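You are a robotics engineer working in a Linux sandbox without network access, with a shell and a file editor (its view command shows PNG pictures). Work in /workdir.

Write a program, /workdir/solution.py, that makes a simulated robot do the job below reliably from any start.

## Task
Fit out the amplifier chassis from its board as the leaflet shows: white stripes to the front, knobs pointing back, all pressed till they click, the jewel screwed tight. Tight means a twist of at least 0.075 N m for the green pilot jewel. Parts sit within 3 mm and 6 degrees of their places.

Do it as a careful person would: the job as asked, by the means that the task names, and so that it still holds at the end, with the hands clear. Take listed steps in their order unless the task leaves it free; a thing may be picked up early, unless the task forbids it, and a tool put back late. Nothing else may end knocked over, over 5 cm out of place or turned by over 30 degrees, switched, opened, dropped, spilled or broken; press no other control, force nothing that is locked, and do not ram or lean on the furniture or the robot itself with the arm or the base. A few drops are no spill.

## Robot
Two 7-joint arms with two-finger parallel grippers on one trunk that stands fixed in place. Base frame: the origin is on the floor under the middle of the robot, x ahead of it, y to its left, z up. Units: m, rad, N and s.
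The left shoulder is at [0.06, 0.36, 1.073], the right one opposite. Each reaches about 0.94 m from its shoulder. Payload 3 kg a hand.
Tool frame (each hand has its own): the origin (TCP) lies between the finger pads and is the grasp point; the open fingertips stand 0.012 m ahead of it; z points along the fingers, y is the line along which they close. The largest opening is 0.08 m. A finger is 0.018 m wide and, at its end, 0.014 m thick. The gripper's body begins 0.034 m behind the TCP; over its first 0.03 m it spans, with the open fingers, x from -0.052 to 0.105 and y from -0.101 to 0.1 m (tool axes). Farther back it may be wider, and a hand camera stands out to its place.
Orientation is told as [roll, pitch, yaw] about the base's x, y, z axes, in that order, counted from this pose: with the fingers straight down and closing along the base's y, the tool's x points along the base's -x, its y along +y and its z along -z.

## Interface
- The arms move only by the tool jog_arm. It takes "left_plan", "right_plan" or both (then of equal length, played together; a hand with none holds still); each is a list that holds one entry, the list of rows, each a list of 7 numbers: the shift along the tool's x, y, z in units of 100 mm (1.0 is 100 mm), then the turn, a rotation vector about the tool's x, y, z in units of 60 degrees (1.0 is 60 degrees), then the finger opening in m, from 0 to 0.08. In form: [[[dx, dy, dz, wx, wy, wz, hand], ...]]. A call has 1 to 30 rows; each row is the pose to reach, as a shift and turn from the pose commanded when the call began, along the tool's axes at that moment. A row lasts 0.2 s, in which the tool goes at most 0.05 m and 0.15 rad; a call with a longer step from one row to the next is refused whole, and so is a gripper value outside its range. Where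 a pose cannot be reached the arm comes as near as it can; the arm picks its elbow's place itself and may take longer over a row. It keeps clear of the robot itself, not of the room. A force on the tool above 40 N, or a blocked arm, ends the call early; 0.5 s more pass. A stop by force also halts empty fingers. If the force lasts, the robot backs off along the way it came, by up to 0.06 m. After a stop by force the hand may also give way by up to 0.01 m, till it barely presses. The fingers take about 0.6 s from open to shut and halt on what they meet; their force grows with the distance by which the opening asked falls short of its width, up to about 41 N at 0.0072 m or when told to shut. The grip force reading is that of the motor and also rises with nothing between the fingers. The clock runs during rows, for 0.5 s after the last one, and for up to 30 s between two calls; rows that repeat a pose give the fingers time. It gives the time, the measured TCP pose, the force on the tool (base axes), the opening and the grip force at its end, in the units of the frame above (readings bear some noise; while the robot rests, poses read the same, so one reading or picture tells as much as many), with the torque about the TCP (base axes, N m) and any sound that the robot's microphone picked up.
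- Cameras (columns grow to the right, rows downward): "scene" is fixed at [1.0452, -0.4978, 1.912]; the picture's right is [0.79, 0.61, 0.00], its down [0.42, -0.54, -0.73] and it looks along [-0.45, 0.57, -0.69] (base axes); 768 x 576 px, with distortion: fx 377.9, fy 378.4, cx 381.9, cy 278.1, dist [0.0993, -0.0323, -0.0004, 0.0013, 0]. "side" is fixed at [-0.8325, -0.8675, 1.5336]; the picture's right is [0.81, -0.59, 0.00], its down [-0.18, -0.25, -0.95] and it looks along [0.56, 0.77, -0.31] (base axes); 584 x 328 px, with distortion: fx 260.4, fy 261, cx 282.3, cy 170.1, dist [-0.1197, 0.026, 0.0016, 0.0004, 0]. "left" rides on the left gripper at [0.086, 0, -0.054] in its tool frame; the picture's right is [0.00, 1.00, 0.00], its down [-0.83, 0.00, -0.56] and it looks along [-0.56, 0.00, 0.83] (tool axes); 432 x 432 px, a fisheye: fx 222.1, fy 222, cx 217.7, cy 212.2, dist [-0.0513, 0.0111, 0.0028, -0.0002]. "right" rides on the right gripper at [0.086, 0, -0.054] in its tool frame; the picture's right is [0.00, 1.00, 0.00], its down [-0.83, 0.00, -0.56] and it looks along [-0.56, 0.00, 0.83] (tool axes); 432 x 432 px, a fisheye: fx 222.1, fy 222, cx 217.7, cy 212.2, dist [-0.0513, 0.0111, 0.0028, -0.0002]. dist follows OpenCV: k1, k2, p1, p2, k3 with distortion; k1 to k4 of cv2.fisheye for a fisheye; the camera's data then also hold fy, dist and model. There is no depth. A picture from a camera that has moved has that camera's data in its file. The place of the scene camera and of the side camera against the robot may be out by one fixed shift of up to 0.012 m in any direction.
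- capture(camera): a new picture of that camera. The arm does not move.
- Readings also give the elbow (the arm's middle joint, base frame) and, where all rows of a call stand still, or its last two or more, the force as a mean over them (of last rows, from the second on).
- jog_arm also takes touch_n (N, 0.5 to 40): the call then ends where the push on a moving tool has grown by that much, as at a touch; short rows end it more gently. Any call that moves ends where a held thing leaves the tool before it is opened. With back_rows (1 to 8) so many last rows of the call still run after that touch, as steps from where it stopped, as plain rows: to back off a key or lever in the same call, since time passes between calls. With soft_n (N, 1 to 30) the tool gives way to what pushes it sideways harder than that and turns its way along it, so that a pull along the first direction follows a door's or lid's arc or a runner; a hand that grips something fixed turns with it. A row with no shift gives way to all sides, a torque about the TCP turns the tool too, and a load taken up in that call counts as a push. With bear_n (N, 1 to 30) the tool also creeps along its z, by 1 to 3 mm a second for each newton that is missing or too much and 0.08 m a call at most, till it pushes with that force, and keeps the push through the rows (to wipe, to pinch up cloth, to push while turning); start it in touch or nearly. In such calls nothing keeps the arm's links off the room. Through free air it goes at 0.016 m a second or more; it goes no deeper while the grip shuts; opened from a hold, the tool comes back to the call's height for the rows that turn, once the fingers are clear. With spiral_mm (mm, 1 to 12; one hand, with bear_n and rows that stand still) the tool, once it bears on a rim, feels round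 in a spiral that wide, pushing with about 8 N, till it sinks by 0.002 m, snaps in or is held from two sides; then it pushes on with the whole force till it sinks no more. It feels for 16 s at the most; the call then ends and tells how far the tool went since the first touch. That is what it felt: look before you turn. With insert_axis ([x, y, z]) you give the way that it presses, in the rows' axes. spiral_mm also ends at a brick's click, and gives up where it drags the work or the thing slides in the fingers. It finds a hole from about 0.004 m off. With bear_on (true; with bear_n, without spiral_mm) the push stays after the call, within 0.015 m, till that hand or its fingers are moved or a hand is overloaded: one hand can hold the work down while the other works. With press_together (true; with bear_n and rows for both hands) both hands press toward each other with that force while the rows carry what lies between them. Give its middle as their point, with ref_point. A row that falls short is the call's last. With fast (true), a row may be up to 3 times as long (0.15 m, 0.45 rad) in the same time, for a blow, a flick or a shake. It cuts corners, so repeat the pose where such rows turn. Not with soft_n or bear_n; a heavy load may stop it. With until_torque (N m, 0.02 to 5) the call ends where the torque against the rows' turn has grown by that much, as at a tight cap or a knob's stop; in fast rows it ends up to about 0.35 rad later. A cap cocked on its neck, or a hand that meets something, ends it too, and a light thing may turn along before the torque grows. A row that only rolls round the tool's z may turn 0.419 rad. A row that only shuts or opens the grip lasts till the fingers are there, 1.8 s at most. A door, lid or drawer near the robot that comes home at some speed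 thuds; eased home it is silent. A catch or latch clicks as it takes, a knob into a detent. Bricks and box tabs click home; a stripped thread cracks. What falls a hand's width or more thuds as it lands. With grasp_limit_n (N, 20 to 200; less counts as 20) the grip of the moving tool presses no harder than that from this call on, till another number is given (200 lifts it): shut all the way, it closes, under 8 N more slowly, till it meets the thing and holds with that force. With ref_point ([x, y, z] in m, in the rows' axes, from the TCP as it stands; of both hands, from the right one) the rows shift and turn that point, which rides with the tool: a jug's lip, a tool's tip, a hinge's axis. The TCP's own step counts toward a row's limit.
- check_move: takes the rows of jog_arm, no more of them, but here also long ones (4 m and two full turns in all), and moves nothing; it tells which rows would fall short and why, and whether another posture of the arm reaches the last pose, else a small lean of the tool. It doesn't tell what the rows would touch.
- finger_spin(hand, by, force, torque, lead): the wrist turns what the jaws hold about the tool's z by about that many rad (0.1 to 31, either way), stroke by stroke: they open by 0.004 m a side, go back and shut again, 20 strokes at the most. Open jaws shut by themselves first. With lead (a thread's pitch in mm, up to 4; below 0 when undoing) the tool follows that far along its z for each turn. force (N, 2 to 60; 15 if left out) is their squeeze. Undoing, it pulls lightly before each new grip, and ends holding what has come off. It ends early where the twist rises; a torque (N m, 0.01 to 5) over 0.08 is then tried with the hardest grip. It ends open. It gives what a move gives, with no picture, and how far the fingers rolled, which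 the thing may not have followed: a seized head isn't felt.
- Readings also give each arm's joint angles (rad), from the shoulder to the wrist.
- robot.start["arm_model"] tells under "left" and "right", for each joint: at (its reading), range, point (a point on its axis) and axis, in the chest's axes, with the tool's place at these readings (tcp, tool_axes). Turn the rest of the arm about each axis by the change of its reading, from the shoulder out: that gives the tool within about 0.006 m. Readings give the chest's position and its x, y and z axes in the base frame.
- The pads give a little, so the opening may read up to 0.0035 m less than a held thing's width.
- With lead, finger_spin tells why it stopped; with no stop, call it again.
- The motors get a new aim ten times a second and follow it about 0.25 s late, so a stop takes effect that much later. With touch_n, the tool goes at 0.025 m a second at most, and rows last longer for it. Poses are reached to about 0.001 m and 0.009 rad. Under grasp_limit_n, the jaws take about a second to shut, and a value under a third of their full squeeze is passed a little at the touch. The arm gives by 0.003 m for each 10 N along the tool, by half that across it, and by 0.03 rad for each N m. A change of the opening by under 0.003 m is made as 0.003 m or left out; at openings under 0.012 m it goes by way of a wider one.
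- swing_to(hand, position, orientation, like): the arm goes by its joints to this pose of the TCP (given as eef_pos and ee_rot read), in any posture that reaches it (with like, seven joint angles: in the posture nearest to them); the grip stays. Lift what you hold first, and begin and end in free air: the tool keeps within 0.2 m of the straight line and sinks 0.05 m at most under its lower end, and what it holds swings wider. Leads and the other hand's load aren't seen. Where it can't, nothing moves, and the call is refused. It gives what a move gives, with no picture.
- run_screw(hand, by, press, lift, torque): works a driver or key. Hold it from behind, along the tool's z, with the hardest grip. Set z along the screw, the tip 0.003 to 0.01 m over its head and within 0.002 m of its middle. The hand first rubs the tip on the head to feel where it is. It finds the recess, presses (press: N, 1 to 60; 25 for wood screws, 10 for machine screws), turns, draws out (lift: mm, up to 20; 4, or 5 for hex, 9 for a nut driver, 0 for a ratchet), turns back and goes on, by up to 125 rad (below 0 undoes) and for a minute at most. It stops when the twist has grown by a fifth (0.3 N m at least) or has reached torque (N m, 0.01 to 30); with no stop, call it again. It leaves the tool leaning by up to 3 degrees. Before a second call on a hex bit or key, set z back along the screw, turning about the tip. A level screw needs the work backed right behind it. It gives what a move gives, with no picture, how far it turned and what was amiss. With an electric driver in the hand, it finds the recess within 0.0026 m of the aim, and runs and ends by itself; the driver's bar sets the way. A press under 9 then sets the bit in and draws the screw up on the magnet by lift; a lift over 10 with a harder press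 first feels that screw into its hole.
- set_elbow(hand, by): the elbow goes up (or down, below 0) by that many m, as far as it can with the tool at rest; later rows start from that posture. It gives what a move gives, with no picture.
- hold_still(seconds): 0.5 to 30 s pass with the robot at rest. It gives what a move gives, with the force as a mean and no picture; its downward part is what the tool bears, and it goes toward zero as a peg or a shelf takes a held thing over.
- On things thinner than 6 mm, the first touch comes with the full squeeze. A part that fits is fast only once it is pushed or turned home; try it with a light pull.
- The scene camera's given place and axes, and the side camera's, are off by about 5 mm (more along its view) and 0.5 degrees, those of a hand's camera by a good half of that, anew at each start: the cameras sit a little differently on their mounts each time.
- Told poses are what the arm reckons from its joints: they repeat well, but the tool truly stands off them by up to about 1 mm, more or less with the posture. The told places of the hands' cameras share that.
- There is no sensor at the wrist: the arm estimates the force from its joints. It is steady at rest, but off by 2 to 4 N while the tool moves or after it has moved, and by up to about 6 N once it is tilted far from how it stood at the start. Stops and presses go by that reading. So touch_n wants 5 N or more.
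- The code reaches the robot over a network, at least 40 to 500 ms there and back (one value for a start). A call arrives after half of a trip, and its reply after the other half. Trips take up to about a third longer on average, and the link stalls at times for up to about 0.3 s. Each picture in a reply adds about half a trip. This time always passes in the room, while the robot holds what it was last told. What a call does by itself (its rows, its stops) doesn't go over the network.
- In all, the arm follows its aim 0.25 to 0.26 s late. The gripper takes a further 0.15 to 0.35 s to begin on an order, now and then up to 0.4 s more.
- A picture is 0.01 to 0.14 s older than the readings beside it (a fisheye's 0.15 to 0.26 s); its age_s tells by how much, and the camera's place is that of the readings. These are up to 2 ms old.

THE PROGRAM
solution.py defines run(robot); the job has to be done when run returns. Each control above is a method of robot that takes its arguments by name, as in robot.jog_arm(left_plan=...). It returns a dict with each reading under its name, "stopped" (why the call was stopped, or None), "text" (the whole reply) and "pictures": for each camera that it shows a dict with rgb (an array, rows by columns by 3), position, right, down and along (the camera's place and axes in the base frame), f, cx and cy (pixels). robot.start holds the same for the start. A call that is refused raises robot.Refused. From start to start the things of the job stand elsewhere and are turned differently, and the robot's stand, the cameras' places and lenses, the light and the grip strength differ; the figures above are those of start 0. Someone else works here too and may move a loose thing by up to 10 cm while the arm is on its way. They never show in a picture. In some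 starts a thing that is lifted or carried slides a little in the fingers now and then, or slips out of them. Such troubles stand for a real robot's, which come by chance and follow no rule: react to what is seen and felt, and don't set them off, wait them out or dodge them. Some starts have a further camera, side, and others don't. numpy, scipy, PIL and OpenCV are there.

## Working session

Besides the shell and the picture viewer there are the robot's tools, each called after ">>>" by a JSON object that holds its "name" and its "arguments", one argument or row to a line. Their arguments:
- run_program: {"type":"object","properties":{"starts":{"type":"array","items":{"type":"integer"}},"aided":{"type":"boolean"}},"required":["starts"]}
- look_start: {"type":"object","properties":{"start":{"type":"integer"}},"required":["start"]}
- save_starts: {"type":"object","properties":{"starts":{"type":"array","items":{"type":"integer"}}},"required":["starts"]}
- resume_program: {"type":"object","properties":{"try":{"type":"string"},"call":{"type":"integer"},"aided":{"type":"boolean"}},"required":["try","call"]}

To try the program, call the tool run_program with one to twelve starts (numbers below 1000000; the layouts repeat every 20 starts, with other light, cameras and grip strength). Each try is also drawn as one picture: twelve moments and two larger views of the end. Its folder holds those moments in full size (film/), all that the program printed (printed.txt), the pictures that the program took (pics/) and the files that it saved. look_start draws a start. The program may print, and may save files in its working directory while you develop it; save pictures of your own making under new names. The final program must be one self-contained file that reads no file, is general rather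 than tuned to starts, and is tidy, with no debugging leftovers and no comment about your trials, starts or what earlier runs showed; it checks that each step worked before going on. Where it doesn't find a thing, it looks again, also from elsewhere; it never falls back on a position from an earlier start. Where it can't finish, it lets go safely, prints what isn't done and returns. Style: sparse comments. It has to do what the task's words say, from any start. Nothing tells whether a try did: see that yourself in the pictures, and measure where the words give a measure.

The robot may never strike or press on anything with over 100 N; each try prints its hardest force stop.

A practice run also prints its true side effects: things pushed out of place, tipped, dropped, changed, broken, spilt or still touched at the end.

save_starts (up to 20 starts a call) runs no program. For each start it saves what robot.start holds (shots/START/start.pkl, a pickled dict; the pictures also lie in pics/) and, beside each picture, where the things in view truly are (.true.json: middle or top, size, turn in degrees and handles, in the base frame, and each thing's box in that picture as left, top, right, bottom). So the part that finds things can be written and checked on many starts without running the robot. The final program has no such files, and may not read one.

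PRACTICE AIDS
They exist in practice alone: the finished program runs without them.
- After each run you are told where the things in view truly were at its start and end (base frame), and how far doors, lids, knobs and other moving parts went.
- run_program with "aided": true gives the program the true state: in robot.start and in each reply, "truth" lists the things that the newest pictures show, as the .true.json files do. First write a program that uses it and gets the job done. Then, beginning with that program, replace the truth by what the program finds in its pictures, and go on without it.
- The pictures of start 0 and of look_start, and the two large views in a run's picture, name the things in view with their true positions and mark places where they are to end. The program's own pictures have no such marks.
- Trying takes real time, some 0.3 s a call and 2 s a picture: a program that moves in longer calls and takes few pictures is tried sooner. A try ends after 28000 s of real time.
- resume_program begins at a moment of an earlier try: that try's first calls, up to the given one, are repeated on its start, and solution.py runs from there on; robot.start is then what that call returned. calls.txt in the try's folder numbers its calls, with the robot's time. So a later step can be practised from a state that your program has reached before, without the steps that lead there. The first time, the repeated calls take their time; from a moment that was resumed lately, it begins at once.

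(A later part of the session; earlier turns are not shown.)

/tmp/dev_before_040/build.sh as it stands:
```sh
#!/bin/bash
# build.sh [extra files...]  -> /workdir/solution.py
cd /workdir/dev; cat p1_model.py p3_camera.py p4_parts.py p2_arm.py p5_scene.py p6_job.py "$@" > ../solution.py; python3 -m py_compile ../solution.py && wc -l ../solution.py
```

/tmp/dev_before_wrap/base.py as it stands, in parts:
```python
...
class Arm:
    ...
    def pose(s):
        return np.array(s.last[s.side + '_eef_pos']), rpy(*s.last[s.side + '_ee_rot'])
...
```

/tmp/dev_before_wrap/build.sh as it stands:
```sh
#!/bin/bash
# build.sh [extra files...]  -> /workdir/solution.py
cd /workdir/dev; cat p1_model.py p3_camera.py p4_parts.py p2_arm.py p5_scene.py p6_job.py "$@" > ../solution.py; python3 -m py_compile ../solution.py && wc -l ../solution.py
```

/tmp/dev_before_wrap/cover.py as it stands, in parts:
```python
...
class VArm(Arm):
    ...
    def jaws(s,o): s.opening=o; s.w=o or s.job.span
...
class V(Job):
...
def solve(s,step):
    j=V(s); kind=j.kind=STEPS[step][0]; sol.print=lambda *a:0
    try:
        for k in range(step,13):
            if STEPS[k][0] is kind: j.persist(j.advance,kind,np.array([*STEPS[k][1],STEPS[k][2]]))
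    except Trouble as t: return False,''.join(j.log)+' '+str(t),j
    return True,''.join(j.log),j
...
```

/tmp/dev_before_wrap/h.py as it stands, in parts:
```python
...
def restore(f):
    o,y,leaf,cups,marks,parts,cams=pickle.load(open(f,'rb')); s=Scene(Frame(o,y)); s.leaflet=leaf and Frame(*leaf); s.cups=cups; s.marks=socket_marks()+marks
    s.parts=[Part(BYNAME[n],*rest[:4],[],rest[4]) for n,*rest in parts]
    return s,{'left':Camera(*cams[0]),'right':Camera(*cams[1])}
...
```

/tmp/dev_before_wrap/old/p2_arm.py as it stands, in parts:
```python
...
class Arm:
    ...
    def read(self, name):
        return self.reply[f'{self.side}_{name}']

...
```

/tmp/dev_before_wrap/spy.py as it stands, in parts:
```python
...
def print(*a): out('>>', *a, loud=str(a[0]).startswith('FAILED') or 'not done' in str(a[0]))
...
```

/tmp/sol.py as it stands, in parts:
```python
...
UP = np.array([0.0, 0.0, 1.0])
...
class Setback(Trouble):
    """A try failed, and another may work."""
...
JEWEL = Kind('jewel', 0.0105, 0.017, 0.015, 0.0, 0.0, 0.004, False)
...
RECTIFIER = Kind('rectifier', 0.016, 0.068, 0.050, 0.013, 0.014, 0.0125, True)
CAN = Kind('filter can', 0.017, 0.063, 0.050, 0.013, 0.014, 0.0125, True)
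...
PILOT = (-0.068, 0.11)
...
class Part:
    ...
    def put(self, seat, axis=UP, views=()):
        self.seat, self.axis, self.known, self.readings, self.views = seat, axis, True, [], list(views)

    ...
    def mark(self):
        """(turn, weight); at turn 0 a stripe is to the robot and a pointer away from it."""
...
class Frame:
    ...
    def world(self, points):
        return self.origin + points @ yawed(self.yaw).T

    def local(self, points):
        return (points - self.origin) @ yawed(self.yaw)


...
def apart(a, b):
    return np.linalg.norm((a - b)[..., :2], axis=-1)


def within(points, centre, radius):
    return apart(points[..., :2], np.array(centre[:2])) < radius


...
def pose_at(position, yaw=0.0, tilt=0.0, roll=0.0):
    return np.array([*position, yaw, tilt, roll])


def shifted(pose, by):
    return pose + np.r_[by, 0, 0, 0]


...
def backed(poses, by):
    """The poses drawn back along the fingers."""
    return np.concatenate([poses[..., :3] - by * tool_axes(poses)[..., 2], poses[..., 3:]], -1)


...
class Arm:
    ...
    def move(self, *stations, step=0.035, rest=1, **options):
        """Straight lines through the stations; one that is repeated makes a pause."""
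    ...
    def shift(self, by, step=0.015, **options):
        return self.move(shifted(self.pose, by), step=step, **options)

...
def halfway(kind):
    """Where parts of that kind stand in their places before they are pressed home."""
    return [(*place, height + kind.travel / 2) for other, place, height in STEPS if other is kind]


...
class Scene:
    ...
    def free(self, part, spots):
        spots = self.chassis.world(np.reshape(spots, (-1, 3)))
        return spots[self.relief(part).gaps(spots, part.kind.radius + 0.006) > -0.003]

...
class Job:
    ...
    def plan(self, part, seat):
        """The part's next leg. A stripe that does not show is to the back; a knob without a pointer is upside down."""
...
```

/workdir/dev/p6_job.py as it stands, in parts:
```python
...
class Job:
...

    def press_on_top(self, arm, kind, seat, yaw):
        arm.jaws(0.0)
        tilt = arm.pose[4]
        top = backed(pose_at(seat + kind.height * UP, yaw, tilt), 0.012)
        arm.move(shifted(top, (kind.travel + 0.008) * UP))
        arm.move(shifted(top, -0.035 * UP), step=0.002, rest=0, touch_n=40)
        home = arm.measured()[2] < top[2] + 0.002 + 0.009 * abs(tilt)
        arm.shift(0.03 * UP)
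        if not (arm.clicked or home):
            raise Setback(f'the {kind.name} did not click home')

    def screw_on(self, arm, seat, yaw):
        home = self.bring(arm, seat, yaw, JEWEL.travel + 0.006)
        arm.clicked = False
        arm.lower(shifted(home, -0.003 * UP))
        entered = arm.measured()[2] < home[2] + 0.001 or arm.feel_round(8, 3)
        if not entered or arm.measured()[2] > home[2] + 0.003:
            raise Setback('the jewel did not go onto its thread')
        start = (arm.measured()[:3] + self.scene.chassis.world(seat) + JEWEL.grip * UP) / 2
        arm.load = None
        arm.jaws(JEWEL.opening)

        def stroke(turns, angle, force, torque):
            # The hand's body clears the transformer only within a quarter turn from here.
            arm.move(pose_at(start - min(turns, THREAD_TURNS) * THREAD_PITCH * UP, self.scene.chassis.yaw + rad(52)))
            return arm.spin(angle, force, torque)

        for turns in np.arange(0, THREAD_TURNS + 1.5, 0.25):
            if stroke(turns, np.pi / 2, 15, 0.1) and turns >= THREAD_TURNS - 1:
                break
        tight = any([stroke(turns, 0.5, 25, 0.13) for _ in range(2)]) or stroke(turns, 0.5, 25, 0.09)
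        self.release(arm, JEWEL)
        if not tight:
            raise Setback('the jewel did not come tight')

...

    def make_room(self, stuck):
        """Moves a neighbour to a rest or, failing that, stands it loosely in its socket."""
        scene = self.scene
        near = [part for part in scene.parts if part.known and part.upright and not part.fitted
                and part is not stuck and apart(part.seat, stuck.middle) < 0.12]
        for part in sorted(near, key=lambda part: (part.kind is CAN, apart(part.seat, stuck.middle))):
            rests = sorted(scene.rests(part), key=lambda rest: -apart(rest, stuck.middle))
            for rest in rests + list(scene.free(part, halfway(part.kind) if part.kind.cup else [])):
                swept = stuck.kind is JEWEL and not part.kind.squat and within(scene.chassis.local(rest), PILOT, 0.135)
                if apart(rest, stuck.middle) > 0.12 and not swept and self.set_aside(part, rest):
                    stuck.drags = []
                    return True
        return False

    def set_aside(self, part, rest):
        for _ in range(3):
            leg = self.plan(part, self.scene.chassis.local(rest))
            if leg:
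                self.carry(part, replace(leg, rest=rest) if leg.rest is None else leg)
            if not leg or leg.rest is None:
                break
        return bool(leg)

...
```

```bash
cd /workdir/dev; cat p5_scene.py; sed -n 300,311p p6_job.py
```

```text
# ---------------------------------------------------------------- what stands where

CELL = 0.0015
MAP = plan_grid(0.33, 0.75, CELL)
MARGINS = (0.0015, 0.003, 0.006, 0.009, 0.012)
BERTH = 0.006
SURE, LIKELY, GONE = 0.74, 0.56, 0.5        # bounds on a part's likeness


def levels(points):
    """Heights of deck, board or bench under points of the chassis frame."""
    return np.select([inside(points, (0, 0), DECK), inside(np.abs(points), *CORNER_BLOCKS), inside(points, *BOARD)],
                     [0, BOARD_LEVEL + 0.009, BOARD_LEVEL], BENCH_LEVEL)


def halfway(kind):
    """Where parts of that kind stand in their places before they are pressed home."""
    return [(*place, height + kind.travel / 2) for other, place, height in STEPS if other is kind]


def cells(points):
    return np.clip(np.rint((points[..., :2] - MAP[0, 0, :2]) / CELL), 0, np.subtract(MAP.shape[:2], 1)).astype(int)


class Relief:
    """A height map of things to keep clear of."""

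    def __init__(self, chassis, heights, balks):
        self.chassis, self.grown, self.balks = chassis, {0: np.float32(heights)}, balks

    def gaps(self, points, margin):
        """How far the points are over all that lies within the margin of them."""
        if margin not in self.grown:
            disc = cv2.getStructuringElement(cv2.MORPH_ELLIPSE, (2 * round(margin / CELL) + 1,) * 2)
            self.grown[margin] = cv2.dilate(self.grown[0], disc)
        points = self.chassis.local(points)
        return points[..., 2] - self.grown[margin][tuple(np.moveaxis(cells(points), -1, 0))]

    def room(self, poses, opening):
        """The widest margin that the hand keeps at each pose."""
        tips, room = np.vstack(fingers(opening)), np.zeros(len(poses))
        left = np.arange(len(poses))
        for margin in MARGINS:
            for stride, (shape, above) in product((13, 1), ((tips, 0.001), (PALM, margin))):
                if len(left):
                    left = left[self.gaps(placed(poses[left], shape[::stride]), margin).min(-1) > above]
            room[left] = margin
        for balk in self.balks:
            near = np.linalg.norm(poses[:, :3] - balk[:3], axis=1) < 0.06
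            room[near & (np.abs(wrap(poses - balk)[:, 3:]) < rad(17)).all(1)] = 0
        return room

    def rise(self, poses, shape, margin=BERTH):
        """How far each pose has to go up for the shape to pass freely."""
        return np.maximum(0.014 - self.gaps(placed(poses, shape), margin).min(-1), 0)

    def paths(self, arm, goal, margin):
        """(cost, poses) of ways to the goal, bowed toward the robot and turning early or late by various amounts."""
        way, shape, tight = goal - arm.pose, arm.shape(), margin < BERTH
        count = int(max(np.linalg.norm(way[:3]) / 0.028, np.linalg.norm(way[3:]) / 0.12)) + 1
        shares = np.linspace(0, 1, 3 * count + 1)
        paces = [shares, shares ** 3, 1 - (1 - shares) ** 3]
        yaw_paces = paces if abs(way[3]) > rad(70) else paces[:1]
        tilt_paces = paces if abs(way[4]) > rad(30) else paces[:1]
        for bow, yaw_pace, tilt_pace in product((0, 0.03, 0.06, 0.16 if tight else 0.1), yaw_paces, tilt_paces):
            line = arm.pose + way * np.column_stack([shares, shares, shares, yaw_pace, tilt_pace, shares])
            leeway = (self.chassis.local(line[:, :3])[:, 0] + max(bow - 0.02, 0.08)).clip(0)
            line[:, 0] -= np.minimum(bow * np.abs(np.sin(np.pi * shares)) ** 0.7, leeway)
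            rise = self.rise(line, shape, margin)
            floors = maximum_filter1d(np.where(rise > 0, line[:, 2] + rise, line[:, 2].min()), 7)
            arch = np.minimum(np.maximum.accumulate(floors), np.maximum.accumulate(floors[::-1])[::-1])
            line[:, 2] = np.maximum(line[:, 2], arch if tight else floors.max())
            short = (0.012 - arm.reach(line[1:])).clip(0)
            cost = line[:, 2].max() + 0.4 * bow + 0.03 * (yaw_pace is not shares) + 10 * short.max() + short.mean()
            yield cost, line[::3]

    def route(self, arm, goal):
        """Stations to the goal: up, across and down, or closer over things where the arm cannot reach that high."""
        for margin in (BERTH, MARGINS[0]):
            end = shifted(goal, self.rise(goal, PALM, margin) * UP)
            first, *line = path = min(self.paths(arm, end, margin), key=lambda option: option[0])[1]
            if arm.reach(path).min() > 0.003:
                break
        up = [first, first] if first[2] > arm.pose[2] else []
        down = [line[-1], end] if line[-1][2] > end[2] + 1e-6 else []
        return up + line + down


class Scene:
    def __init__(self, chassis):
        self.chassis, self.leaflet = chassis, None
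        self.parts = [Part(kind) for kind, _, _ in STEPS]
        self.cups = []        # tops of the valves' cups and of the shields' pegs
        self.marks = []
        self.bare = []        # views of the place with the parts masked out
        self.balks = []       # poses that a hand failed to get to

    def strayed(self):
        return [part for part in self.parts if not part.known and part.seat is not None]

    def loose(self, kind):
        parts = [part for part in self.parts if part.kind is kind and part.known and not part.fitted]
        return sorted(parts, key=lambda part: apart(part.seat, self.chassis.origin))

    def follow(self, view):
        """The board can slide on the bench, with all that is on it."""
        slid = drift(view, self.chassis, self.marks)
        if slid is not None:
            old, new = self.chassis, Frame(self.chassis.origin + [*slid[:2] / 2, 0], self.chassis.yaw + slid[2] / 3)
            for part in self.parts:
                if part.known:
                    part.seat = new.world(old.local(part.seat))
            self.chassis = new

    def relief(self, *without, clutter=True):
        heights = levels(MAP)
        for centre, half, top in TRANSFORMERS:
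            heights[inside(MAP, centre, half)] = top
        if clutter:
            behind = MAP[..., 0] - BOARD[0][0] - BOARD[1][0]
            heights[behind > 0.055] = BENCH_LEVEL + 0.09
            heights[behind > np.where(np.abs(MAP[..., 1]) > BOARD[1][1] + 0.04, 0.055, 0.13)] = BENCH_LEVEL + 0.25
        if clutter and self.leaflet:
            depth, width, height = LEAFLET
            points = self.leaflet.local(self.chassis.world(MAP))
            panel = BENCH_LEVEL + height * np.minimum(points[..., 0] / depth + 0.52, 1)
            under = inside(points, (0.02, 0), (depth / 2 + 0.022, width / 2))
            heights[under] = np.maximum(heights, panel)[under]
        discs = ([(*p, OCTAL_TOP, 0.017) for p in OCTALS] + [(*p, NOVAL_TOP, 0.0125) for p in NOVALS]
                 + [(*p, 0.014, 0.004) for p in SHAFTS] + [(*PILOT, 0.010, 0.007)]
                 + [(*cup, cup[2] - BOARD_LEVEL + 0.002) for cup in self.cups])
        for part in self.parts:
            if part.known and part not in without:
                kind, lean = part.kind, np.hypot(*part.axis[:2])
                ends = np.linspace(lean * kind.radius / 2 - kind.pins, kind.height - lean * kind.radius / 2, 20)
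                ridge = self.chassis.local(part.seat + np.outer(ends, part.axis) + lean * kind.radius * UP)
                discs += [(*p, kind.radius) for p in ridge]
        tops = np.full(heights.shape, -1, np.float32)
        for *centre, top, radius in sorted(discs, key=lambda disc: disc[2]):
            cv2.circle(tops, cells(np.array(centre))[::-1].tolist(), round(radius / CELL), top, -1)
        return Relief(self.chassis, np.maximum(heights, tops), self.balks)

    def rests(self, part, lying=False):
        """Free places where the part can stand or lie."""
        kind = part.kind
        if kind.cup and not lying:
            spots = [cup for cup in self.cups if abs(cup[2] - BOARD_LEVEL - kind.cup) < 0.0005]
        else:
            spots = ([(PILOT[0], y, 0) for y in (-0.005, 0.025, 0.055)]
                     + [(x, side * y, BOARD_LEVEL) for x in (-0.085, -0.05) for y in (0.26, 0.32) for side in (1, -1)])
        return self.free(part, spots)

    def free(self, part, spots):
        spots = self.chassis.world(np.reshape(spots, (-1, 3)))
        return spots[self.relief(part).gaps(spots, part.kind.radius + 0.006) > -0.003]

    def standing(self, kind, spots):
        """Upright poses at those spots, and in the places meant for that kind."""
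        places = [place for place in halfway(kind) if within(spots, place, 0.004).any()]
        seats = self.chassis.world(np.vstack([spots + np.outer(levels(spots) + kind.cup, UP), *places]))
        return seats, np.tile(UP, (len(seats), 1))

    def lying(self, kind, spots):
        """Poses on its side, on whatever is highest to either side of its middle; the jewel also on its dome."""
        angles = rad(np.arange(0, 360, 15))
        middles = np.repeat(self.chassis.world(spots) * [1, 1, 0], len(angles), 0)
        ways = np.tile(ring(UP, angles), (len(spots), 1))
        offsets = np.linspace(-0.45, 0.45, 6) * kind.height
        relief = self.relief(*(part for part in self.parts if part.known and part.upright), clutter=False)
        ground = -relief.gaps(middles[:, None] + offsets[:, None] * ways[:, None], 0.003)
        a, b = np.array(list(product(range(3), range(3, 6)))).T
        slopes = (ground[:, b] - ground[:, a]) / (offsets[b] - offsets[a])
        heights = ground[:, a] - slopes * offsets[a]
        highest = np.arange(len(ground)), heights.argmax(1)
        axes = unit(ways + np.outer(slopes[highest], UP))
        middles += np.outer(heights[highest] + kind.radius, UP)
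        if kind is JEWEL:
            middles, axes = np.vstack([middles, middles - 0.0015 * UP]), np.vstack([axes, unit(ways - 1.38 * UP)])
        return middles - axes * kind.height / 2, axes

    def masked(self, views, *but):
        bodies = [outline(p.kind, p.seat, p.axis) for p in self.parts if p.known and p not in but]
        return [view.without(bodies) for view in views]

    def read_mark(self, part, views):
        if part.kind.keyed and part.upright:
            part.readings += [read_turn(part.kind, view, part.seat, UP) for view in views]

    def check(self, views):
        """Loose parts that the views should show and do not are no longer known."""
        for part in self.parts:
            if part.known and not part.fitted:
                clear = [v for v, m in zip(views, self.masked(views, part)) if part.share(m) > 0.7
                         and np.linalg.norm(v.eye - part.seat) < 0.26 and not self.screened(v, part)]
                if clear:
                    score, _, _ = refine(part.kind, clear, part.seat, part.axis, 0.0015 * np.eye(3),
                                         rounds=4, count=60, colour_weight=1)
                    part.known = score >= GONE

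    def screened(self, view, part):
        ray = self.chassis.local(np.linspace(part.seat + 0.004 * UP, view.eye, 40))
        blocked = any((inside(ray, centre, half) & (ray[:, 2] < top)).any() for centre, half, top in TRANSFORMERS)
        return blocked or (ray[:, 2] < levels(ray)).any()

    def locate(self, kind, views, seat, axis):
        """(likeness, seat, axis) of a part that lies about there, either way round; on bare ground it lies flat."""
        fits = [refine(kind, views, end, way, 0.002 * np.eye(3), 0.08 * ring(way, rad([0, 90])), kind.height / 2,
                       colour_weight=1) for end, way in ((seat, axis), (seat + kind.height * axis, -axis))]
        score, seat, axis = max(fits, key=lambda fit: fit[0])
        middle = self.chassis.local(seat + axis * kind.height / 2)
        if abs(axis[2]) < 0.18 and middle[2] < levels(middle) + kind.radius + 0.003:
            axis = unit(axis * [1, 1, 0])
        return score, self.chassis.world(middle) - axis * kind.height / 2, axis

    def candidates(self, kind, views, spots, count):
        """(score, seat, axis), best first. What looked like such a part while none was there counts for less."""
        found = []
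        for spot, _ in hunt(kind, views, *self.standing(kind, spots), count + 2):
            score, seat, _ = refine(kind, views, spot, UP, 0.002 * np.eye(3)[:3 if self.bare else 2], colour_weight=1)
            found.append((score, np.r_[seat[:2], spot[2]] if abs(seat[2] - spot[2]) < 0.004 else seat, UP))
        if self.bare:
            fallen = hunt(kind, views, *self.lying(kind, spots), count + 6)
            found += [self.locate(kind, views, *pose) for pose in fallen]
        for k, (score, seat, axis) in enumerate(found if self.bare else ()):
            nearest = sorted(self.bare, key=lambda view: np.linalg.norm(view.eye - seat))[:4]
            found[k] = score - likeness(kind, nearest, seat[None], axis[None], 1)[0] / 2, seat, axis
        return sorted(found, key=lambda candidate: -candidate[0])

    def search(self, views, centre, half, least=SURE):
        """Looks for the parts that are not known within a rectangle of the chassis frame; gives the doubtful finds."""
        spots = plan_grid(*half, 0.004).reshape(-1, 3) + [*centre, 0]
        spots, doubtful = spots[inside(spots, np.add(BOARD[0], (-0.02, 0)), np.add(BOARD[1], (0.07, 0.27)))], []
        for kind in (CAN, POWER, RECTIFIER, SHIELD, KNOB, JEWEL, PREAMP):
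            missing = [part for part in self.parts if part.kind is kind and not part.known]
            if not (missing and len(spots)):
                continue
            for score, seat, axis in self.candidates(kind, self.masked(views), spots, len(missing)):
                middle = seat + axis * kind.height / 2
                taken = any(apart(part.middle, middle) < 0.9 * (kind.radius + part.kind.radius) for part in self.parts
                            if part.known and not (part.fitted and (kind, part.kind) == (SHIELD, PREAMP)))
                if taken or not missing:
                    continue
                if score > least:
                    missing[-1].put(seat, axis, views)
                    self.read_mark(missing.pop(), views)
                elif score > LIKELY:
                    doubtful.append((score, self.chassis.local(middle)[:2]))
        return doubtful
        turn, weight = part.mark()
        grip = pose_at(part.seat + kind.grip * UP, leg.take, leg.tilt)
        self.take(arm, part, grip, -(kind.height - kind.grip + 0.02) * UP)
        arm.source = part.seat, leg.take
        return leg.put + (wrap(leg.turn - turn - leg.put + leg.take) if weight > LEGIBLE else 0)

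    def inspect(self, arm):
        """Sees how the part sits in the hand."""
        view = arm.look()
        arm.load = in_hand(view, arm.measured(), arm.load)
        return view
```

```bash
cd /workdir/dev; W=200 ./lg 038_start47 1740 1830; echo; W=200 ./lg 038_start49 935 1030; echo;  W=200 ./lg 027_start30 1010 1065; grep -h 'NO CLICK' /workdir/runs/*/log.txt | wc -l; grep -h '^ *[0-9.]* *confirm' /workdir/runs/*/log.txt | wc -l
```

```text
1746.2 inspect #179 (0s) tilt 15.0 grip 50.0 err [ 2.3 0.7 -0.6] truth yaw 0 tilt 0
1748.1 bring #179 (1s) home [ 747.8 194.5 1006.7][20 15 0] chassis [765.5 49.4 942.7] -0.10 truth [764.5 50. 943. ] 0.0
1750.5 . l {'touch_n': 6} [ 748.6 195.1 1016.7] [1.6, -0.5, 1.1] 0.0331 T
1752.9 . l {'touch_n': 14} [ 748.5 195.1 1016.4] [1.6, -0.6, 3.5] 0.0331 T
1770.4 . l {'bear_n': 30, 'spiral_mm': 4} [ 745.5 194.9 1014.1] [6.6, 9.7, 9.2] 0.0328 the left tool went since the first touch: [-0.0031, -0.0003, -0.0023] 
1770.4 inspect #180 (0s) tilt 15.0 grip 50.0 err [ 0.4 -0.9 -0.9] truth yaw 1 tilt 3
1774.7 . l {'touch_n': 30} [ 745.9 195.3 1013.9] [-1.5, 1.4, 4.2] 0.0328 T
1774.7 inspect #181 (0s) tilt 15.0 grip 50.0 err [ 1. -0.7 -1.1] truth yaw 1 tilt 4
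1779.9 . l {'touch_n': 40} [ 747.5 196.8 1013.3] [-2.6, 2.3, 3.1] 0.0328 : the force on the tool passed its limit at 42 !!
1779.9 inspect #182 (0s) tilt 15.0 grip 50.0 err [ 1.9 -0.6 -1.7] truth yaw 1 tilt 4
1785.3 press_on_top !!
1793.8 . l {'touch_n': 40} [ 747.1 192.6 1039.8] [-0.2, -2.4, 7.4] 0.0096 : the force on the tool passed its limit at 43 !!
1795.3 >> the filter can did not click home; trying again
1813.3 check #185 (0s) strayed [('rectifier', 'err [ 3.2 24.9 4.2] truth yaw -40 tilt 85'), ('filter can', 'err [-4.2 -5.5 -4.3] truth yaw 1 tilt 13')]
1813.3 search ['knob', 'rectifier', 'filter can']
1813.3 search #185 (15s) missing ['knob', 'rectifier', 'filter can'] doubtful [(np.float64(0.62), '[757.5 205.4 942.7]'), (np.float64(0.71), '[768.8 145.2 942.7]')]

938.7 take filter can #83 [752.1 365.7 960.4][47 15 0] err [2.1 0.7 1.4] truth yaw 25 tilt 0 est 26.8 w 1.95
950.1 inspect #84 (0s) tilt 15.0 grip 50.0 err [ 1.9 -0.2 0.3] truth yaw 0 tilt 0
951.8 bring #84 (0s) home [ 749.2 194.9 1008.4][20 15 0] chassis [766.4 49.8 944.4] -0.31 truth [764.5 50. 943. ] 0.0
953.0 . l {'touch_n': 6} [ 748.4 194.5 1041.2] [-0.5, 1.0, 1.8] 0.033 T
954.4 . l {'touch_n': 9} [ 748.3 194.6 1041.2] [0.1, 0.8, 1.6] 0.033 T
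964.1 . l {'bear_n': 8, 'spiral_mm': 4} [ 737.5 196.2 1008.2] [-0.9, 3.8, 2.3] 0.0329 the left tool went since the first touch: [-0.011, 0.0017, -0.033] : it sank and bears again, or is held from two 
964.1 inspect #85 (0s) tilt 15.0 grip 50.0 err [1.9 0.2 0.2] truth yaw 1 tilt 2
968.2 . l {'touch_n': 30} [ 737.8 195.7 1008. ] [-3.1, 3.0, 3.8] 0.0328 T
968.2 inspect #86 (0s) tilt 15.0 grip 50.0 err [ 2.2 -0.4 0. ] truth yaw 1 tilt 1
972.9 . l {'touch_n': 40} [ 737.5 195.7 1007.8] [-4.4, 3.2, 5.4] 0.0328 : the force on the tool passed its limit at 41 !!
972.9 inspect #87 (0s) tilt 15.0 grip 50.0 err [2.3 0.7 0.8] truth yaw 2 tilt 0
976.8 press_on_top !!
984.9 . l {'touch_n': 40} [ 748.4 192.4 1036.4] [-0.6, -1.7, 5.6] 0.0003 : the force on the tool passed its limit at 41 !!
996.3 >> the filter can does not show in its place; trying again
1009.4 check #94 (0s) strayed [('filter can', 'err [14.2 -0.1 1.4] truth yaw 2 tilt 0')]
1009.4 search ['filter can']
1009.4 found filter can [736.4 195. 958.4] err [1.4 0. 1.4] truth yaw 2 tilt 0
1009.4 search #94 (6s) missing [] doubtful []
1009.4 seek #94 (6s) FALLEN [('rectival', [768, 172, 967], 110, -154)]
1009.4 plan #94 (0s) filter can [736.4 195. 958.4] left take/put/tilt/turn [22. 20. 15. -0.] rest None mark 2 1.45
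1017.9 take filter can #95 [ 737. 195.3 1008.4][22 15 0] err [2. 0.3 1.4] truth yaw 2 tilt 0 est 2.1 w 2.64
1027.9 inspect #96 (0s) tilt 15.0 grip 50.0 err [2.3 0.2 1.3] truth yaw 1 tilt 0
1029.6 bring #96 (0s) home [ 749.5 195.1 1008.4][19 15 0] chassis [766.7 50. 944.4] -0.30 truth [764.5 50. 943. ] 0.0

1017.4 check #104 (0s) strayed [('shield', 'err [ 26.8 -13.8 137.7] truth yaw 224 tilt 90')]
1017.4 search ['shield']
1017.4 found shield [ 699.4 -184.1 909.8] [0.71, 0.7, -0.02] err [-0.5 -0.4 0.2] truth yaw 224 tilt 90
1017.4 search #104 (5s) missing []
1017.4 seek #104 (6s) FALLEN [('valveshi', [722, -162, 909], 90, 134)]
1017.4 plan #104 (0s) shield [ 749.3 -281.7 895.6] right take/put/tilt/turn [ 0. 35. 0. 35.] rest None mark 0 0.00
1026.2 take shield #105 [ 749.2 -281.7 947.6][0 0 0] err [-0.8 0.3 0.6] truth yaw 0 tilt 0
1036.6 inspect #106 (0s) tilt 3.1 grip 65.1 err [ 3.4 3.1 -2.8] truth yaw 35 tilt 0
1038.3 bring #106 (0s) home [ 741.5 -33. 1010.7][35 3 0] chassis [764.8 50.3 943.6] -0.23 truth [764.5 50. 943. ] 0.0
1042.1 . r {'touch_n': 6} [ 741.8 -33. 1017.1] [0.2, -1.8, 1.4] 0.0275 T
1046.0 . r {'touch_n': 30} [ 741.9 -32.9 1015.7] [-1.7, -1.9, 3.3] 0.0275 T
1050.4 . r {'touch_n': 40} [ 743.1 -33.1 1015.7] [-1.5, -0.7, 4.8] 0.0275 : the force on the tool passed its limit at 4 !!
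1054.0 press_on_top !!
1060.8 . r {'touch_n': 40} [ 747.5 -28.6 1028.2] [-1.2, -0.8, 4.4] 0.0 : the force on the tool passed its limit at 4 !!
1062.3 >> FAILED the shield does not click home
2
478
```

```bash
cd /workdir/dev; python3 - <<'E'
s = open('p6_job.py').read()
old = s[s.index("    def press_on_top("):s.index("    def screw_on(")]
new = '''    def press_on_top(self, arm, kind, seat, yaw):
        arm.jaws(0.0)
        top = backed(pose_at(seat + kind.height * UP, yaw, arm.pose[4]), 0.012)
        arm.move(shifted(top, (kind.travel + 0.008) * UP))
        arm.move(shifted(top, -0.035 * UP), step=0.002, rest=0, touch_n=40)
        arm.shift(0.03 * UP)
        if not arm.clicked:
            raise Setback(f'the {kind.name} did not click home')

'''
open('p6_job.py', 'w').write(s.replace(old, new))
E
cat cover.py; cat drops.py; export OMP_NUM_THREADS=1 OPENBLAS_NUM_THREADS=1; nproc; python3 /tmp/outc.py 046
```

```text
"""planning-only chains of remedies on made-up or recorded stuck states"""
import sys; sys.path.insert(0,'/workdir/dev')
from h import *
import sol
from multiprocessing import Pool
KIT=[(.68,-.225,0),(.68,.29,40),(.68,.365,-25),(.825,.29,15),(.825,.365,-20),(.75,.29,-30),(.75,.365,25)]+[(x,y,0) for x in(.825,.75) for y in(-.172,-.227,-.282)]
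def state(step):
    ch=Frame(np.array([0.765,0.05,0.943]),0.0); s=Scene(ch); s.leaflet=Frame(np.array([0.742,0.643,0.88]),0.0)
    for k,(p,(x,y,t),(kind,place,h)) in enumerate(zip(s.parts,KIT,STEPS)):
        p.put(np.array([x,y,0.895+kind.cup])); p.readings=[(rad(t),0.6)]
        if not kind.squat: s.cups.append(np.r_[ch.local(p.seat)[:2],BOARD_LEVEL+(kind.cup or PEG)])
        if k<step: p.put(ch.at(place,h)); p.fitted=True
    return s
class Done(Exception): pass
class VArm(Arm):
    def __init__(s,side): Arm.__init__(s,Stub(START),side); s.w=0.08; s.on=None
    width=property(lambda s:getattr(s,'w',0.08))
    def measured(s): return s.pose if hasattr(s,'pose') else Arm.measured(s)
    def play(s,poses,**o):
        if 'bear_n' in o: s.job.dragged(poses[-1]-s.pose)
        s.pose=poses[-1]; return True
    def lower(s,goal): s.pose=shifted(goal,0.006*UP)
    def jaws(s,o): s.opening=o; s.w=o or s.job.span
    def holds(s,k): return True
    def look(s): return None
START=pickle.load(open('/workdir/shots/0/start.pkl','rb'))
class V(Job):
    def __init__(j,s):
        j.arms=[VArm('left'),VArm('right')]; j.scene=s; j.stops=j.redone=0; j.log=[]
        for a in j.arms: a.job=j; a.pose=pose_at((.53,.36*a.sign,1.12))
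    def go(j,arm,goal):
        st=j.scene.relief().route(arm,goal)
        if arm.reach(np.array(st)).min()<-0.002:
            j.scene.balks.append(goal); j.log.append('!'); raise Setback('reach')
        arm.pose=st[-1]
    def seek(j,w):
        for p in j.scene.strayed(): p.known=True
    def face(j,p): p.readings=[(0.3,0.6)]; return []
    def dragged(j,by): j.cur.seat=j.cur.seat+0.8*by[:3]
    def drag(j,p):
        j.cur=p; r=Job.drag(j,p); j.log+=['D']*r; return r
    def lift(j,p,tight=False):
        p.views=[0]*4; r=Job.lift(j,p,tight); j.log+=['l' if tight else 'L']*r; return r
    def take(j,arm,part,pose,lead):
        j.span=2*part.kind.radius; arm.jaws(0.0); arm.load=Load.held_at(pose,part,part.seat,part.axis); arm.source=None; part.known=False; arm.pose=shifted(pose,0.025*UP); j.grip=pose
    def hand_over(j,g):
        r=Job.hand_over(j,g); j.log+=['H']*r; return r
    def set_down(j,arm,seat,yaw,mark=(0.0,0.0),lean=0.0):
        part=arm.load.part; home=arm.load.pose_for(seat,yaw,lean); j.travel(arm,shifted(home,(part.kind.pins+0.024)*UP)); s,a=arm.load.at(home)
        k=part.kind; part.put(*((seat+k.height*UP*(a[2]<0),UP*np.sign(a[2])) if abs(a[2])>0.6 else (seat+k.radius*UP-unit(a*[1,1,0])*k.height/2,unit(a*[1,1,0])))); part.readings=[mark]; arm.load=None; arm.jaws(part.kind.opening); arm.pose=shifted(home,0.05*UP)
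        j.log.append('_' if part.lies else 'S')
    def carry(j,part,leg):
        part.put(leg.rest); part.readings=[(leg.turn,0.6)]; j.log.append('c' if part.kind is j.kind else 'R')
    def fit(j,part,leg,seat):
        part.put(j.scene.chassis.world(seat)); part.fitted=True; j.log.append('F'); return True
def solve(s,step):
    j=V(s); kind=j.kind=STEPS[step][0]; sol.print=lambda *a:0
    try:
        for k in range(step,13):
            if STEPS[k][0] is kind: j.persist(j.advance,kind,np.array([*STEPS[k][1],STEPS[k][2]]))
    except Trouble as t: return False,''.join(j.log)+' '+str(t),j
    return True,''.join(j.log),j
def moved(a):
    step,which,x,y=a; s=state(step); p=s.parts[which]; p.seat=np.array([x,y,0.895])
    if s.relief(p).gaps(p.seat,p.kind.radius+0.003)<-0.001 or not inside(s.chassis.local(p.seat),BOARD[0],np.array(BOARD[1])-0.011): return None
    return solve(s,step)[:2]
def fallen(step,seed):
    rng=np.random.default_rng(seed); s=state(step); p=s.parts[step]; c=s.chassis.local(p.seat)[:2]; p.known=False; rel=s.relief(); goal=np.array(STEPS[step][1])
    while True:
        spot=np.r_[c+unit(goal-c)*rng.uniform(-0.02,0.05)+rng.normal(0,0.035,2),0][None]; seats,axes=s.lying(p.kind,spot); k=rng.integers(len(seats))
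        if abs(axes[k,2])<0.3 and rel.gaps(outline(p.kind,seats[k],axes[k],-0.002),0).min()>-0.002 and (seats[k]+axes[k]*p.kind.height/2)[2]<0.9+p.kind.radius+0.012*(rng.random()<0.25):
            p.put(seats[k],axes[k]); return s,p
def one(a):
    s,p=fallen(*a); txt=f'{a} {p.kind.name} mid {(p.middle*1000).round()} {p.axis.round(1)}'; t0=time.time(); ok,log,_=solve(s,a[0]); return ok,f'{txt} {log} {time.time()-t0:.0f}s'
def recorded(f):
    s,_=restore(f); step=next(k for k,(kind,place,h) in enumerate(STEPS) if kind.name==RECS[f] and not any(p.fitted and p.kind is kind and apart(p.seat,s.chassis.at(place))<0.01 for p in s.parts))
    for p in s.parts:
        if not p.known: p.seat=None
    txt=' '.join(f'{p.kind.name} {(p.middle*1000).round()} {p.axis.round(1)}' for p in s.parts if p.known and not p.upright)
    ok,log,_=solve(s,step); return f'{f[14:17]}_{f[23:25]}/{f[-6:-3]} {RECS[f]}: {txt} -> {log}'
import re
RECS={}
for f in sorted(glob.glob('/workdir/runs/03[5-9]_start*/log.txt')+glob.glob('/workdir/runs/0[4-9]*_start*/log.txt')):
    for n,k in re.findall(r'make_room #(\d+).*no\n.*FAILED there is no way to move the (.*)',open(f).read()): RECS[f[:-7]+f'u{int(n):03d}.pk']=k
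if __name__=='__main__':
    pool=Pool(2)
    if sys.argv[1]=='moved':
        step,which=int(sys.argv[2]),int(sys.argv[3]); x0,y0=KIT[which][:2]; xs,ys=np.arange(0.655,0.785,0.012),y0+np.arange(-8,9)*0.012
        cases=[(step,which,x,y) for x in xs for y in ys if np.hypot(x-x0,y-y0)<0.102]; res=dict(zip(cases,pool.map(moved,cases,1)))
        print('    ',*(f'{y*1000:6.0f}' for y in ys))
        for x in xs: print(f'{x*1000:4.0f}',*(f"{'' if not r else r[1].replace('F','').replace('c','')[:6] or '.' if r[0] else 'XX':>6}" for r in (res.get((step,which,x,y)) for y in ys)))
    elif sys.argv[1]=='again':
        for ok,t in pool.imap(one,[eval(l[:l.index(')')+1]) for l in open(sys.argv[2]) if l[0]=='(' and ('there is no' in l or 'too many' in l)],1): print(t,flush=True)
    elif sys.argv[1]=='rec': print('\n'.join(pool.map(recorded,[f for f in RECS if len(sys.argv)<3 or f[14:17] in sys.argv[2:]],1)))
    else:
        res=pool.map(one,[(int(st),k) for st in sys.argv[2].split(',') for k in range(int(sys.argv[3]))],1)
        for ok,t in res:
            if not ok or len(sys.argv)>4: print(t)
        print(sum(r[0] for r in res),'of',len(res))


CHANCE, REACH = 0.75, 0.15
def run(robot):
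    job = Job(Spy(robot))
    def body():
        rng = np.random.default_rng(S.seed); armed = [False]
        def chance(kind):
            if armed[0] and S.tag == 'pick':
                armed[0] = False; return rng.uniform(0.005, REACH)
        S.chance = chance
        job.persist(job.survey)
        for kind, place, height in STEPS:
            armed[0] = rng.random() < CHANCE; out('STEP', kind.name, armed[0])
            try: job.persist(job.advance, kind, np.array([*place, height])); print('fitted', kind.name)
            except Trouble as t:
                print('FAILED', t); job.stops = 0; job.let_go()
        job.persist(job.stand_clear)
    guarded(job, body)
1
78 551.7 knob slips 1 ('688. 287.5 903.3', '[-0.89, 0.45, 0.0]', '0') LLSLLSLSLLSLSLLSLSLLSLSLLS ok
78 1457.8 rectifier slips 1 ('762.9 247.4 909.', '[-0.96, 0.29, 0.0]', '92') LDLLSHSHS ok
78 1746.8 filter can slips 1 None  no filter can was found
78 2196.3 preamp valve slips 1 ('794.5 -214.5 905.1', '[-0.72, -0.69, 0.0]', '90') LDLDLRLDLRLDLR there is no way to move the preamp valve
78 2462.4 shield slips 1 ('758.1 -180.5 908.9', '[0.36, -0.93, -0.0]', '90') LLSHSHS ok
79 628.8 rectifier slips 1 ('659.6 284.4 909.3', '[0.29, 0.96, -0.0]', '92') LLSHSHS ok
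79 870.1 filter can slips 1 ('746.4 280.5 919.3', '[-0.07, -0.74, 0.67]', '48') LLSHSHSSSS ok
79 1273.5 preamp valve slips 1 ('799.7 -253.9 904.1', '[-0.62, -0.78, 0.0]', '91') LLSHSHS ok
79 1436.1 preamp valve slips 1 ('750.9 -282.2 895.3', '', '0') LDLRLDLRLLSHSLLSHSHS ok
80 561.3 power valve slips 1 ('868.6 353.2 912.6', '[0.74, 0.63, -0.26]', '103') LDLR there is no way to move the power valve
80 607.4 rectifier slips 1 ('753.9 242.8 908.8', '[0.86, 0.51, -0.0]', '94') LDLR there is no way to move the rectifier
80 648.7 filter can slips 1 ('818.7 318.2 910.5', '[-0.96, 0.29, -0.0]', '90') LDLDLDLDLLSHSLLSHSHS ok
80 1791.5 shield slips 2 ('748.8 -283. 895.1', '', '0') LLSHSHS ok
81 541.6 rectifier slips 1 ('772.3 255.8 909.5', '[0.48, 0.88, -0.0]', '92') LDLR there is no way to move the rectifier
81 980.2 shield slips 1 ('795.9 -209.6 909.5', '[0.06, 1.0, -0.0]', '90') LLSHSHSLLSHSHS ok
{'jewel': [3, 0], 'knob': [6, 0], 'power valve': [5, 1], 'rectifier': [4, 2], 'filter can': [3, 1], 'preamp valve': [11, 1], 'shield': [10, 0]}
```

```bash
cd /workdir/dev; cat h.py | head -40; export OMP_NUM_THREADS=1 OPENBLAS_NUM_THREADS=1; ./build.sh; time python3 cover.py rec 046 039
```

```text
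import pickle,glob,os,sys,time
src=''.join(open(f'/workdir/dev/{n}.py').read() for n in ('p1_model','p3_camera','p4_parts','p2_arm','p5_scene','p6_job'))
open('/tmp/sol.py','w').write(src); sys.path.insert(0,'/tmp'); import sol as _m; globals().update({k:v for k,v in _m.__dict__.items() if not k.startswith('__')})
from PIL import Image
np.set_printoptions(precision=2,suppress=True,linewidth=160)
RUNS=[d for d in sorted(glob.glob('/workdir/runs/01[23]_start*')) if os.path.exists(d+'/s_right5.pkl')]
class Stub:
    def __init__(s,r): s.start=r
    def capture(s,camera): return s.start
def mk(r,side,cam):
    a=Arm(Stub(r),side); a.camera=cam; v=a.look(); v.pose,v.r,v.side=a.measured(),r,side; v.p=v.pose[:3]; v.R=tool_axes(v.pose)
    return v
def ld(f,cams):
    r=pickle.load(open(f,'rb')); side=list(r['pictures'])[0]
    return mk(r,side,cams[side])
def zero(): return {'left':Camera(),'right':Camera()}
def calib(d):
    o,y,m=pickle.load(open(d+'/calib.pk','rb')); cams={s:Camera(m[s]) for s in m}; ch=Frame(o,y)
    sv=[ld(f'{d}/s_{s}{k}.pkl',cams) for s in m for k in range(6)]
    balance([v for v in sv if v.p[2]<1.1],ch)
    return ch,cams,sv
def tile(ims,cols,out='/tmp/m.png'):
    ims=[np.clip(i,0,255).astype(np.uint8) for i in ims]; ims=[np.dstack([i]*3) if i.ndim==2 else i for i in ims]
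    h=max(i.shape[0] for i in ims); w=max(i.shape[1] for i in ims); M=np.zeros((h*((len(ims)+cols-1)//cols),w*cols,3),np.uint8)
    for k,i in enumerate(ims): M[(k//cols)*h:(k//cols)*h+i.shape[0],(k%cols)*w:(k%cols)*w+i.shape[1]]=i
    Image.fromarray(M).save(out)
NAMES = {JEWEL: 'green pilot jewel', KNOB: 'oxblood pointer knob', POWER: 'tall power valve', RECTIFIER: 'brown-based rectifier valve', CAN: 'blue filter can', PREAMP: 'small preamp valve', SHIELD: 'valve shield'}
KINDS={n:k for k,n in NAMES.items()}; BYNAME={k.name:k for k in NAMES}
def true_parts(r):
    return [(KINDS[t['name']],np.array([*t['centre'][:2],t['foot_top_z'][1]-KINDS[t['name']].height]),wrap(rad(t['yaw']+90)),t['tilt']) for t in r['truth'] if t['name'] in KINDS]
def restore(f):
    o,y,leaf,cups,marks,parts,cams=pickle.load(open(f,'rb')); s=Scene(Frame(o,y)); s.leaflet=leaf and Frame(*leaf); s.cups=cups; s.marks=socket_marks()+marks
    s.parts=[Part(BYNAME[n],*rest[:4],[],rest[4]) for n,*rest in parts]
    return s,{'left':Camera(*cams[0]),'right':Camera(*cams[1])}
def arms0():
    r=pickle.load(open('/workdir/shots/0/start.pkl','rb')); return [Arm(Stub(r),s) for s in ('left','right')]
def overlay(k,v,seat,axis,size=110,zoom=3):
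    fl,ri,_=skin(k); to=v.eye-seat; up=to@axis; fr=unit(to-up*axis); out=to@fr; sd=np.cross(axis,fr)
    P=[]
    for r,h,sg,n0,n1,_ in fl.T:
1782 ../solution.py
039_57/088 power valve: jewel [728. 380. 904.] [1. 0. 0.] power valve [883. 323. 906.] [ 0.9 -0.3 -0.4] ->  there is no way to move the power valve
046_78/212 preamp valve: preamp valve [ 801. -250.  905.] [0.1 1.  0. ] shield [ 776. -269.  911.] [ 0.8 -0.6  0. ] shield [ 769. -210.  908.] [ 0.3 -0.9 -0. ] ->  there is no way to move the preamp valve
046_80/052 power valve: power valve [901. 381. 901.] [ 0.7  0.6 -0.3] ->  there is no way to move the power valve
046_80/056 rectifier: power valve [901. 381. 901.] [ 0.7  0.6 -0.3] rectifier [783. 260. 909.] [ 0.9  0.5 -0. ] ->  there is no way to move the rectifier
046_81/055 rectifier: rectifier [789. 286. 910.] [ 0.5  0.9 -0. ] ->  there is no way to move the rectifier
real	0m10.010s
user	0m13.993s
sys	0m0.467s
```

```bash
cd /workdir/dev; export OMP_NUM_THREADS=1 OPENBLAS_NUM_THREADS=1; cat > /tmp/try1.py <<'E'
import sys; sys.path.insert(0,'/workdir/dev')
from cover import *
for f in ['/workdir/runs/046_start80/u056.pk','/workdir/runs/046_start81/u055.pk']:
    for where in ['asis','gone','socket',(0.825,0.365),(0.825,0.29)]:
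        s,_=restore(f)
        for p in s.parts:
            if not p.known: p.seat=None
        can=next(p for p in s.parts if p.kind is CAN)
        if where=='gone': can.known=False; can.seat=None
        elif where=='socket': can.put(s.chassis.world(np.array(halfway(CAN)[0])))
        elif where!='asis': can.put(np.array([*where,can.seat[2]]))
        print(f[14:25],where,solve(s,5)[:2],flush=True)
E
time python3 /tmp/try1.py
```

```text
046_start80 asis (False, ' there is no way to move the rectifier')
046_start80 gone (False, ' there is no way to move the rectifier')
046_start80 socket (False, ' there is no way to move the rectifier')
046_start80 (0.825, 0.365) (False, ' there is no way to move the rectifier')
046_start80 (0.825, 0.29) (False, ' there is no way to move the rectifier')
046_start81 asis (False, ' there is no way to move the rectifier')
046_start81 gone (True, 'DLHHSF')
046_start81 socket (True, 'DLHHSF')
046_start81 (0.825, 0.365) (False, ' there is no way to move the rectifier')
046_start81 (0.825, 0.29) (True, 'DRLHHSF')
real	0m48.574s
user	0m45.919s
sys	0m1.098s
```

```bash
cd /workdir/dev; export OMP_NUM_THREADS=1 OPENBLAS_NUM_THREADS=1; time timeout 560 python3 cover.py fallen 5 60 > /tmp/f5_base.txt; cat /tmp/f5_base.txt | cut -c1-150
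```

```text
(5, 4) rectifier mid [758. 257. 911.] [1.  0.3 0. ] D there is no way to move the rectifier 7s
(5, 16) rectifier mid [775. 234. 911.] [-1. -0.  0.]  there is no way to move the rectifier 20s
(5, 21) rectifier mid [804. 329. 911.] [ 1.  -0.3  0. ] R there is no way to move the rectifier 9s
(5, 23) rectifier mid [757. 259. 911.] [-0.9 -0.5  0. ] R there is no way to move the rectifier 5s
(5, 54) rectifier mid [796. 284. 920.] [-0.9 -0.2 -0.3]  there is no way to move the rectifier 2s
55 of 60
real	4m29.414s
user	8m5.358s
sys	0m33.007s
```

```bash
cd /workdir/dev; export OMP_NUM_THREADS=1 OPENBLAS_NUM_THREADS=1; cp p6_job.py /tmp/p6_before_room.py; python3 - <<'E'
s = open('p6_job.py').read()
old = s[s.index("    def make_room("):s.index("    def set_aside(")]
new = '''    def make_room(self, stuck):
        """Moves a neighbour to a rest or, failing that, stands it loosely in its socket."""
        scene = self.scene
        near = [part for part in scene.parts if part.known and part.upright and not part.fitted
                and part is not stuck and apart(part.seat, stuck.middle) < 0.12]
        near.sort(key=lambda part: (part.kind is CAN, apart(part.seat, stuck.middle)))
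        for far, part in product((True, False), near):
            rests = sorted(scene.rests(part), key=lambda rest: -apart(rest, stuck.middle))
            least = 0.12 if far else apart(part.seat, stuck.middle) + 0.008
            for rest in rests + list(scene.free(part, halfway(part.kind) if part.kind.cup else [])):
                swept = stuck.kind is JEWEL and not part.kind.squat and within(scene.chassis.local(rest), PILOT, 0.135)
                if apart(rest, stuck.middle) > least and not swept and self.set_aside(part, rest):
                    stuck.drags = []
                    return True
        return False

'''
open('p6_job.py', 'w').write(s.replace(old, new))
E
time timeout 500 python3 cover.py again /tmp/f5_base.txt | cut -c1-150; python3 cover.py rec 046 039 038 037 036 035 | cut -c1-200
```

```text
(5, 4) rectifier mid [758. 257. 911.] [1.  0.3 0. ] D there is no way to move the rectifier 7s
(5, 16) rectifier mid [775. 234. 911.] [-1. -0.  0.]  there is no way to move the rectifier 20s
(5, 21) rectifier mid [804. 329. 911.] [ 1.  -0.3  0. ] R there is no way to move the rectifier 9s
(5, 23) rectifier mid [757. 259. 911.] [-0.9 -0.5  0. ] R there is no way to move the rectifier 5s
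(5, 54) rectifier mid [796. 284. 920.] [-0.9 -0.2 -0.3] R there is no way to move the rectifier 5s
035_36/055 power valve: power valve [893. 328. 905.] [ 0.9  0.1 -0.3] -> L_LHHSF
035_38/076 rectifier: rectifier [771.  67. 957.] [-0.5 -0.9  0. ] -> D there is no way to move the rectifier
035_38/109 preamp valve: rectifier [771.  68. 957.] [-0.5 -0.9  0. ] preamp valve [ 880. -265.  897.] [-0.3 -0.8  0.5] ->  there is no way to move the preamp valve
036_39/048 power valve: power valve [925. 345. 896.] [-0.  1.  0.] ->  there is no way to move the power valve
036_39/106 shield: power valve [924. 344. 896.] [-0.  1.  0.] shield [ 792. -157.  907.] [ 1.   0.3 -0. ] ->  there is no way to move the shield
036_40/085 preamp valve: preamp valve [ 780. -186.  906.] [0.3 0.9 0. ] -> DRRL_LHHSF
036_41/040 knob:  -> DLSF
036_41/112 preamp valve: preamp valve [ 773. -159.  906.] [-0. -1.  0.] -> LHHSF
036_43/105 filter can: filter can [793. 287. 910.] [ 0.3 -0.9 -0. ] -> L_LHHSF
036_44/062 power valve: power valve [791. 318. 910.] [-0.  1.  0.] rectifier [717. 323. 910.] [-0.9 -0.5 -0.1] -> DL_LHHSF
036_46/033 knob:  -> RDF
036_46/047 power valve: power valve [831. 367. 923.] [ 0.2  1.  -0. ] -> Rl_LHHSF
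036_46/127 preamp valve: power valve [831. 367. 923.] [ 0.2  1.  -0. ] preamp valve [ 793. -235.  905.] [-0.3  1.   0. ] -> DDL_LHHSF
036_46/147 shield: power valve [830. 368. 923.] [ 0.2  1.  -0. ] preamp valve [ 794. -235.  905.] [-0.3  1.   0. ] shield [ 775. -157.  909.] [ 0.9 -0.5 -0. ] -> DDDLHHSF
038_47/152 rectifier: rectifier [768. 168. 966.] [ 0.  -0.9 -0.4] -> DDL_LHHSF
038_48/097 power valve: power valve [771. 266. 910.] [-0.9 -0.4 -0. ] rectifier [769. 343. 909.] [ 0.7  0.7 -0.1] ->  there is no way to move the power valve
038_49/082 rectifier: rectifier [770. 168. 967.] [ 0.1 -0.9 -0.4] -> D there is no way to move the rectifier
038_52/064 power valve: power valve [899. 293. 901.] [ 0.7  0.6 -0.3] ->  there is no way to move the power valve
039_57/088 power valve: jewel [728. 380. 904.] [1. 0. 0.] power valve [883. 323. 906.] [ 0.9 -0.3 -0.4] ->  there is no way to move the power valve
046_78/212 preamp valve: preamp valve [ 801. -250.  905.] [0.1 1.  0. ] shield [ 776. -269.  911.] [ 0.8 -0.6  0. ] shield [ 769. -210.  908.] [ 0.3 -0.9 -0. ] ->  there is no way to move the preamp v
046_80/052 power valve: power valve [901. 381. 901.] [ 0.7  0.6 -0.3] ->  there is no way to move the power valve
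046_80/056 rectifier: power valve [901. 381. 901.] [ 0.7  0.6 -0.3] rectifier [783. 260. 909.] [ 0.9  0.5 -0. ] ->  there is no way to move the rectifier
046_81/055 rectifier: rectifier [789. 286. 910.] [ 0.5  0.9 -0. ] ->  there is no way to move the rectifier
real	0m27.028s
user	0m46.332s
sys	0m1.414s
```

```bash
cd /workdir/dev; export OMP_NUM_THREADS=1 OPENBLAS_NUM_THREADS=1; cat > /tmp/try2.py <<'E'
import sys; sys.path.insert(0,'/workdir/dev')
from cover import *
s,_=restore('/workdir/runs/046_start81/u055.pk')
can=next(p for p in s.parts if p.kind is CAN); st=next(p for p in s.parts if p.kind is RECTIFIER)
print(can.seat,can.known,apart(can.seat,st.middle),can.mark())
j=V(s); j.kind=RECTIFIER
for r in list(s.rests(can))+list(s.free(can,halfway(CAN))):
    print(r,apart(r,st.middle),j.plan(can,s.chassis.local(r)))
print(s.chassis.world(np.array(halfway(CAN))))
E
python3 /tmp/try2.py
```

```text
[0.75 0.37 0.91] True 0.09032395439066757 (np.float64(0.4513402053127817), np.float64(0.5762001543450473))
[0.83 0.37 0.91] 0.09080015971547789 Leg(arm=<cover.VArm object at 0x7fc8ce2cda90>, tilt=np.float64(0.17453292519943295), take=np.float64(1.7603371443085287), put=np.float64(1.3009192538649643), turn=np.float64(-0.008077685130782981), rest=None)
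[0.75 0.37 0.91] 0.09032395439066762 Leg(arm=<cover.VArm object at 0x7fc8ce2cda90>, tilt=np.float64(0.17453292519943295), take=np.float64(1.7603371443085287), put=np.float64(1.3009192538649643), turn=np.float64(-0.008077685130782981), rest=None)
[0.75 0.2  0.96] 0.09703137159520006 Leg(arm=<cover.VArm object at 0x7fc8ce2cda90>, tilt=np.float64(0.17453292519943295), take=np.float64(1.0622054435107968), put=np.float64(0.6027875530672323), turn=np.float64(-0.008077685130782981), rest=None)
[[0.75 0.2  0.96]]
```

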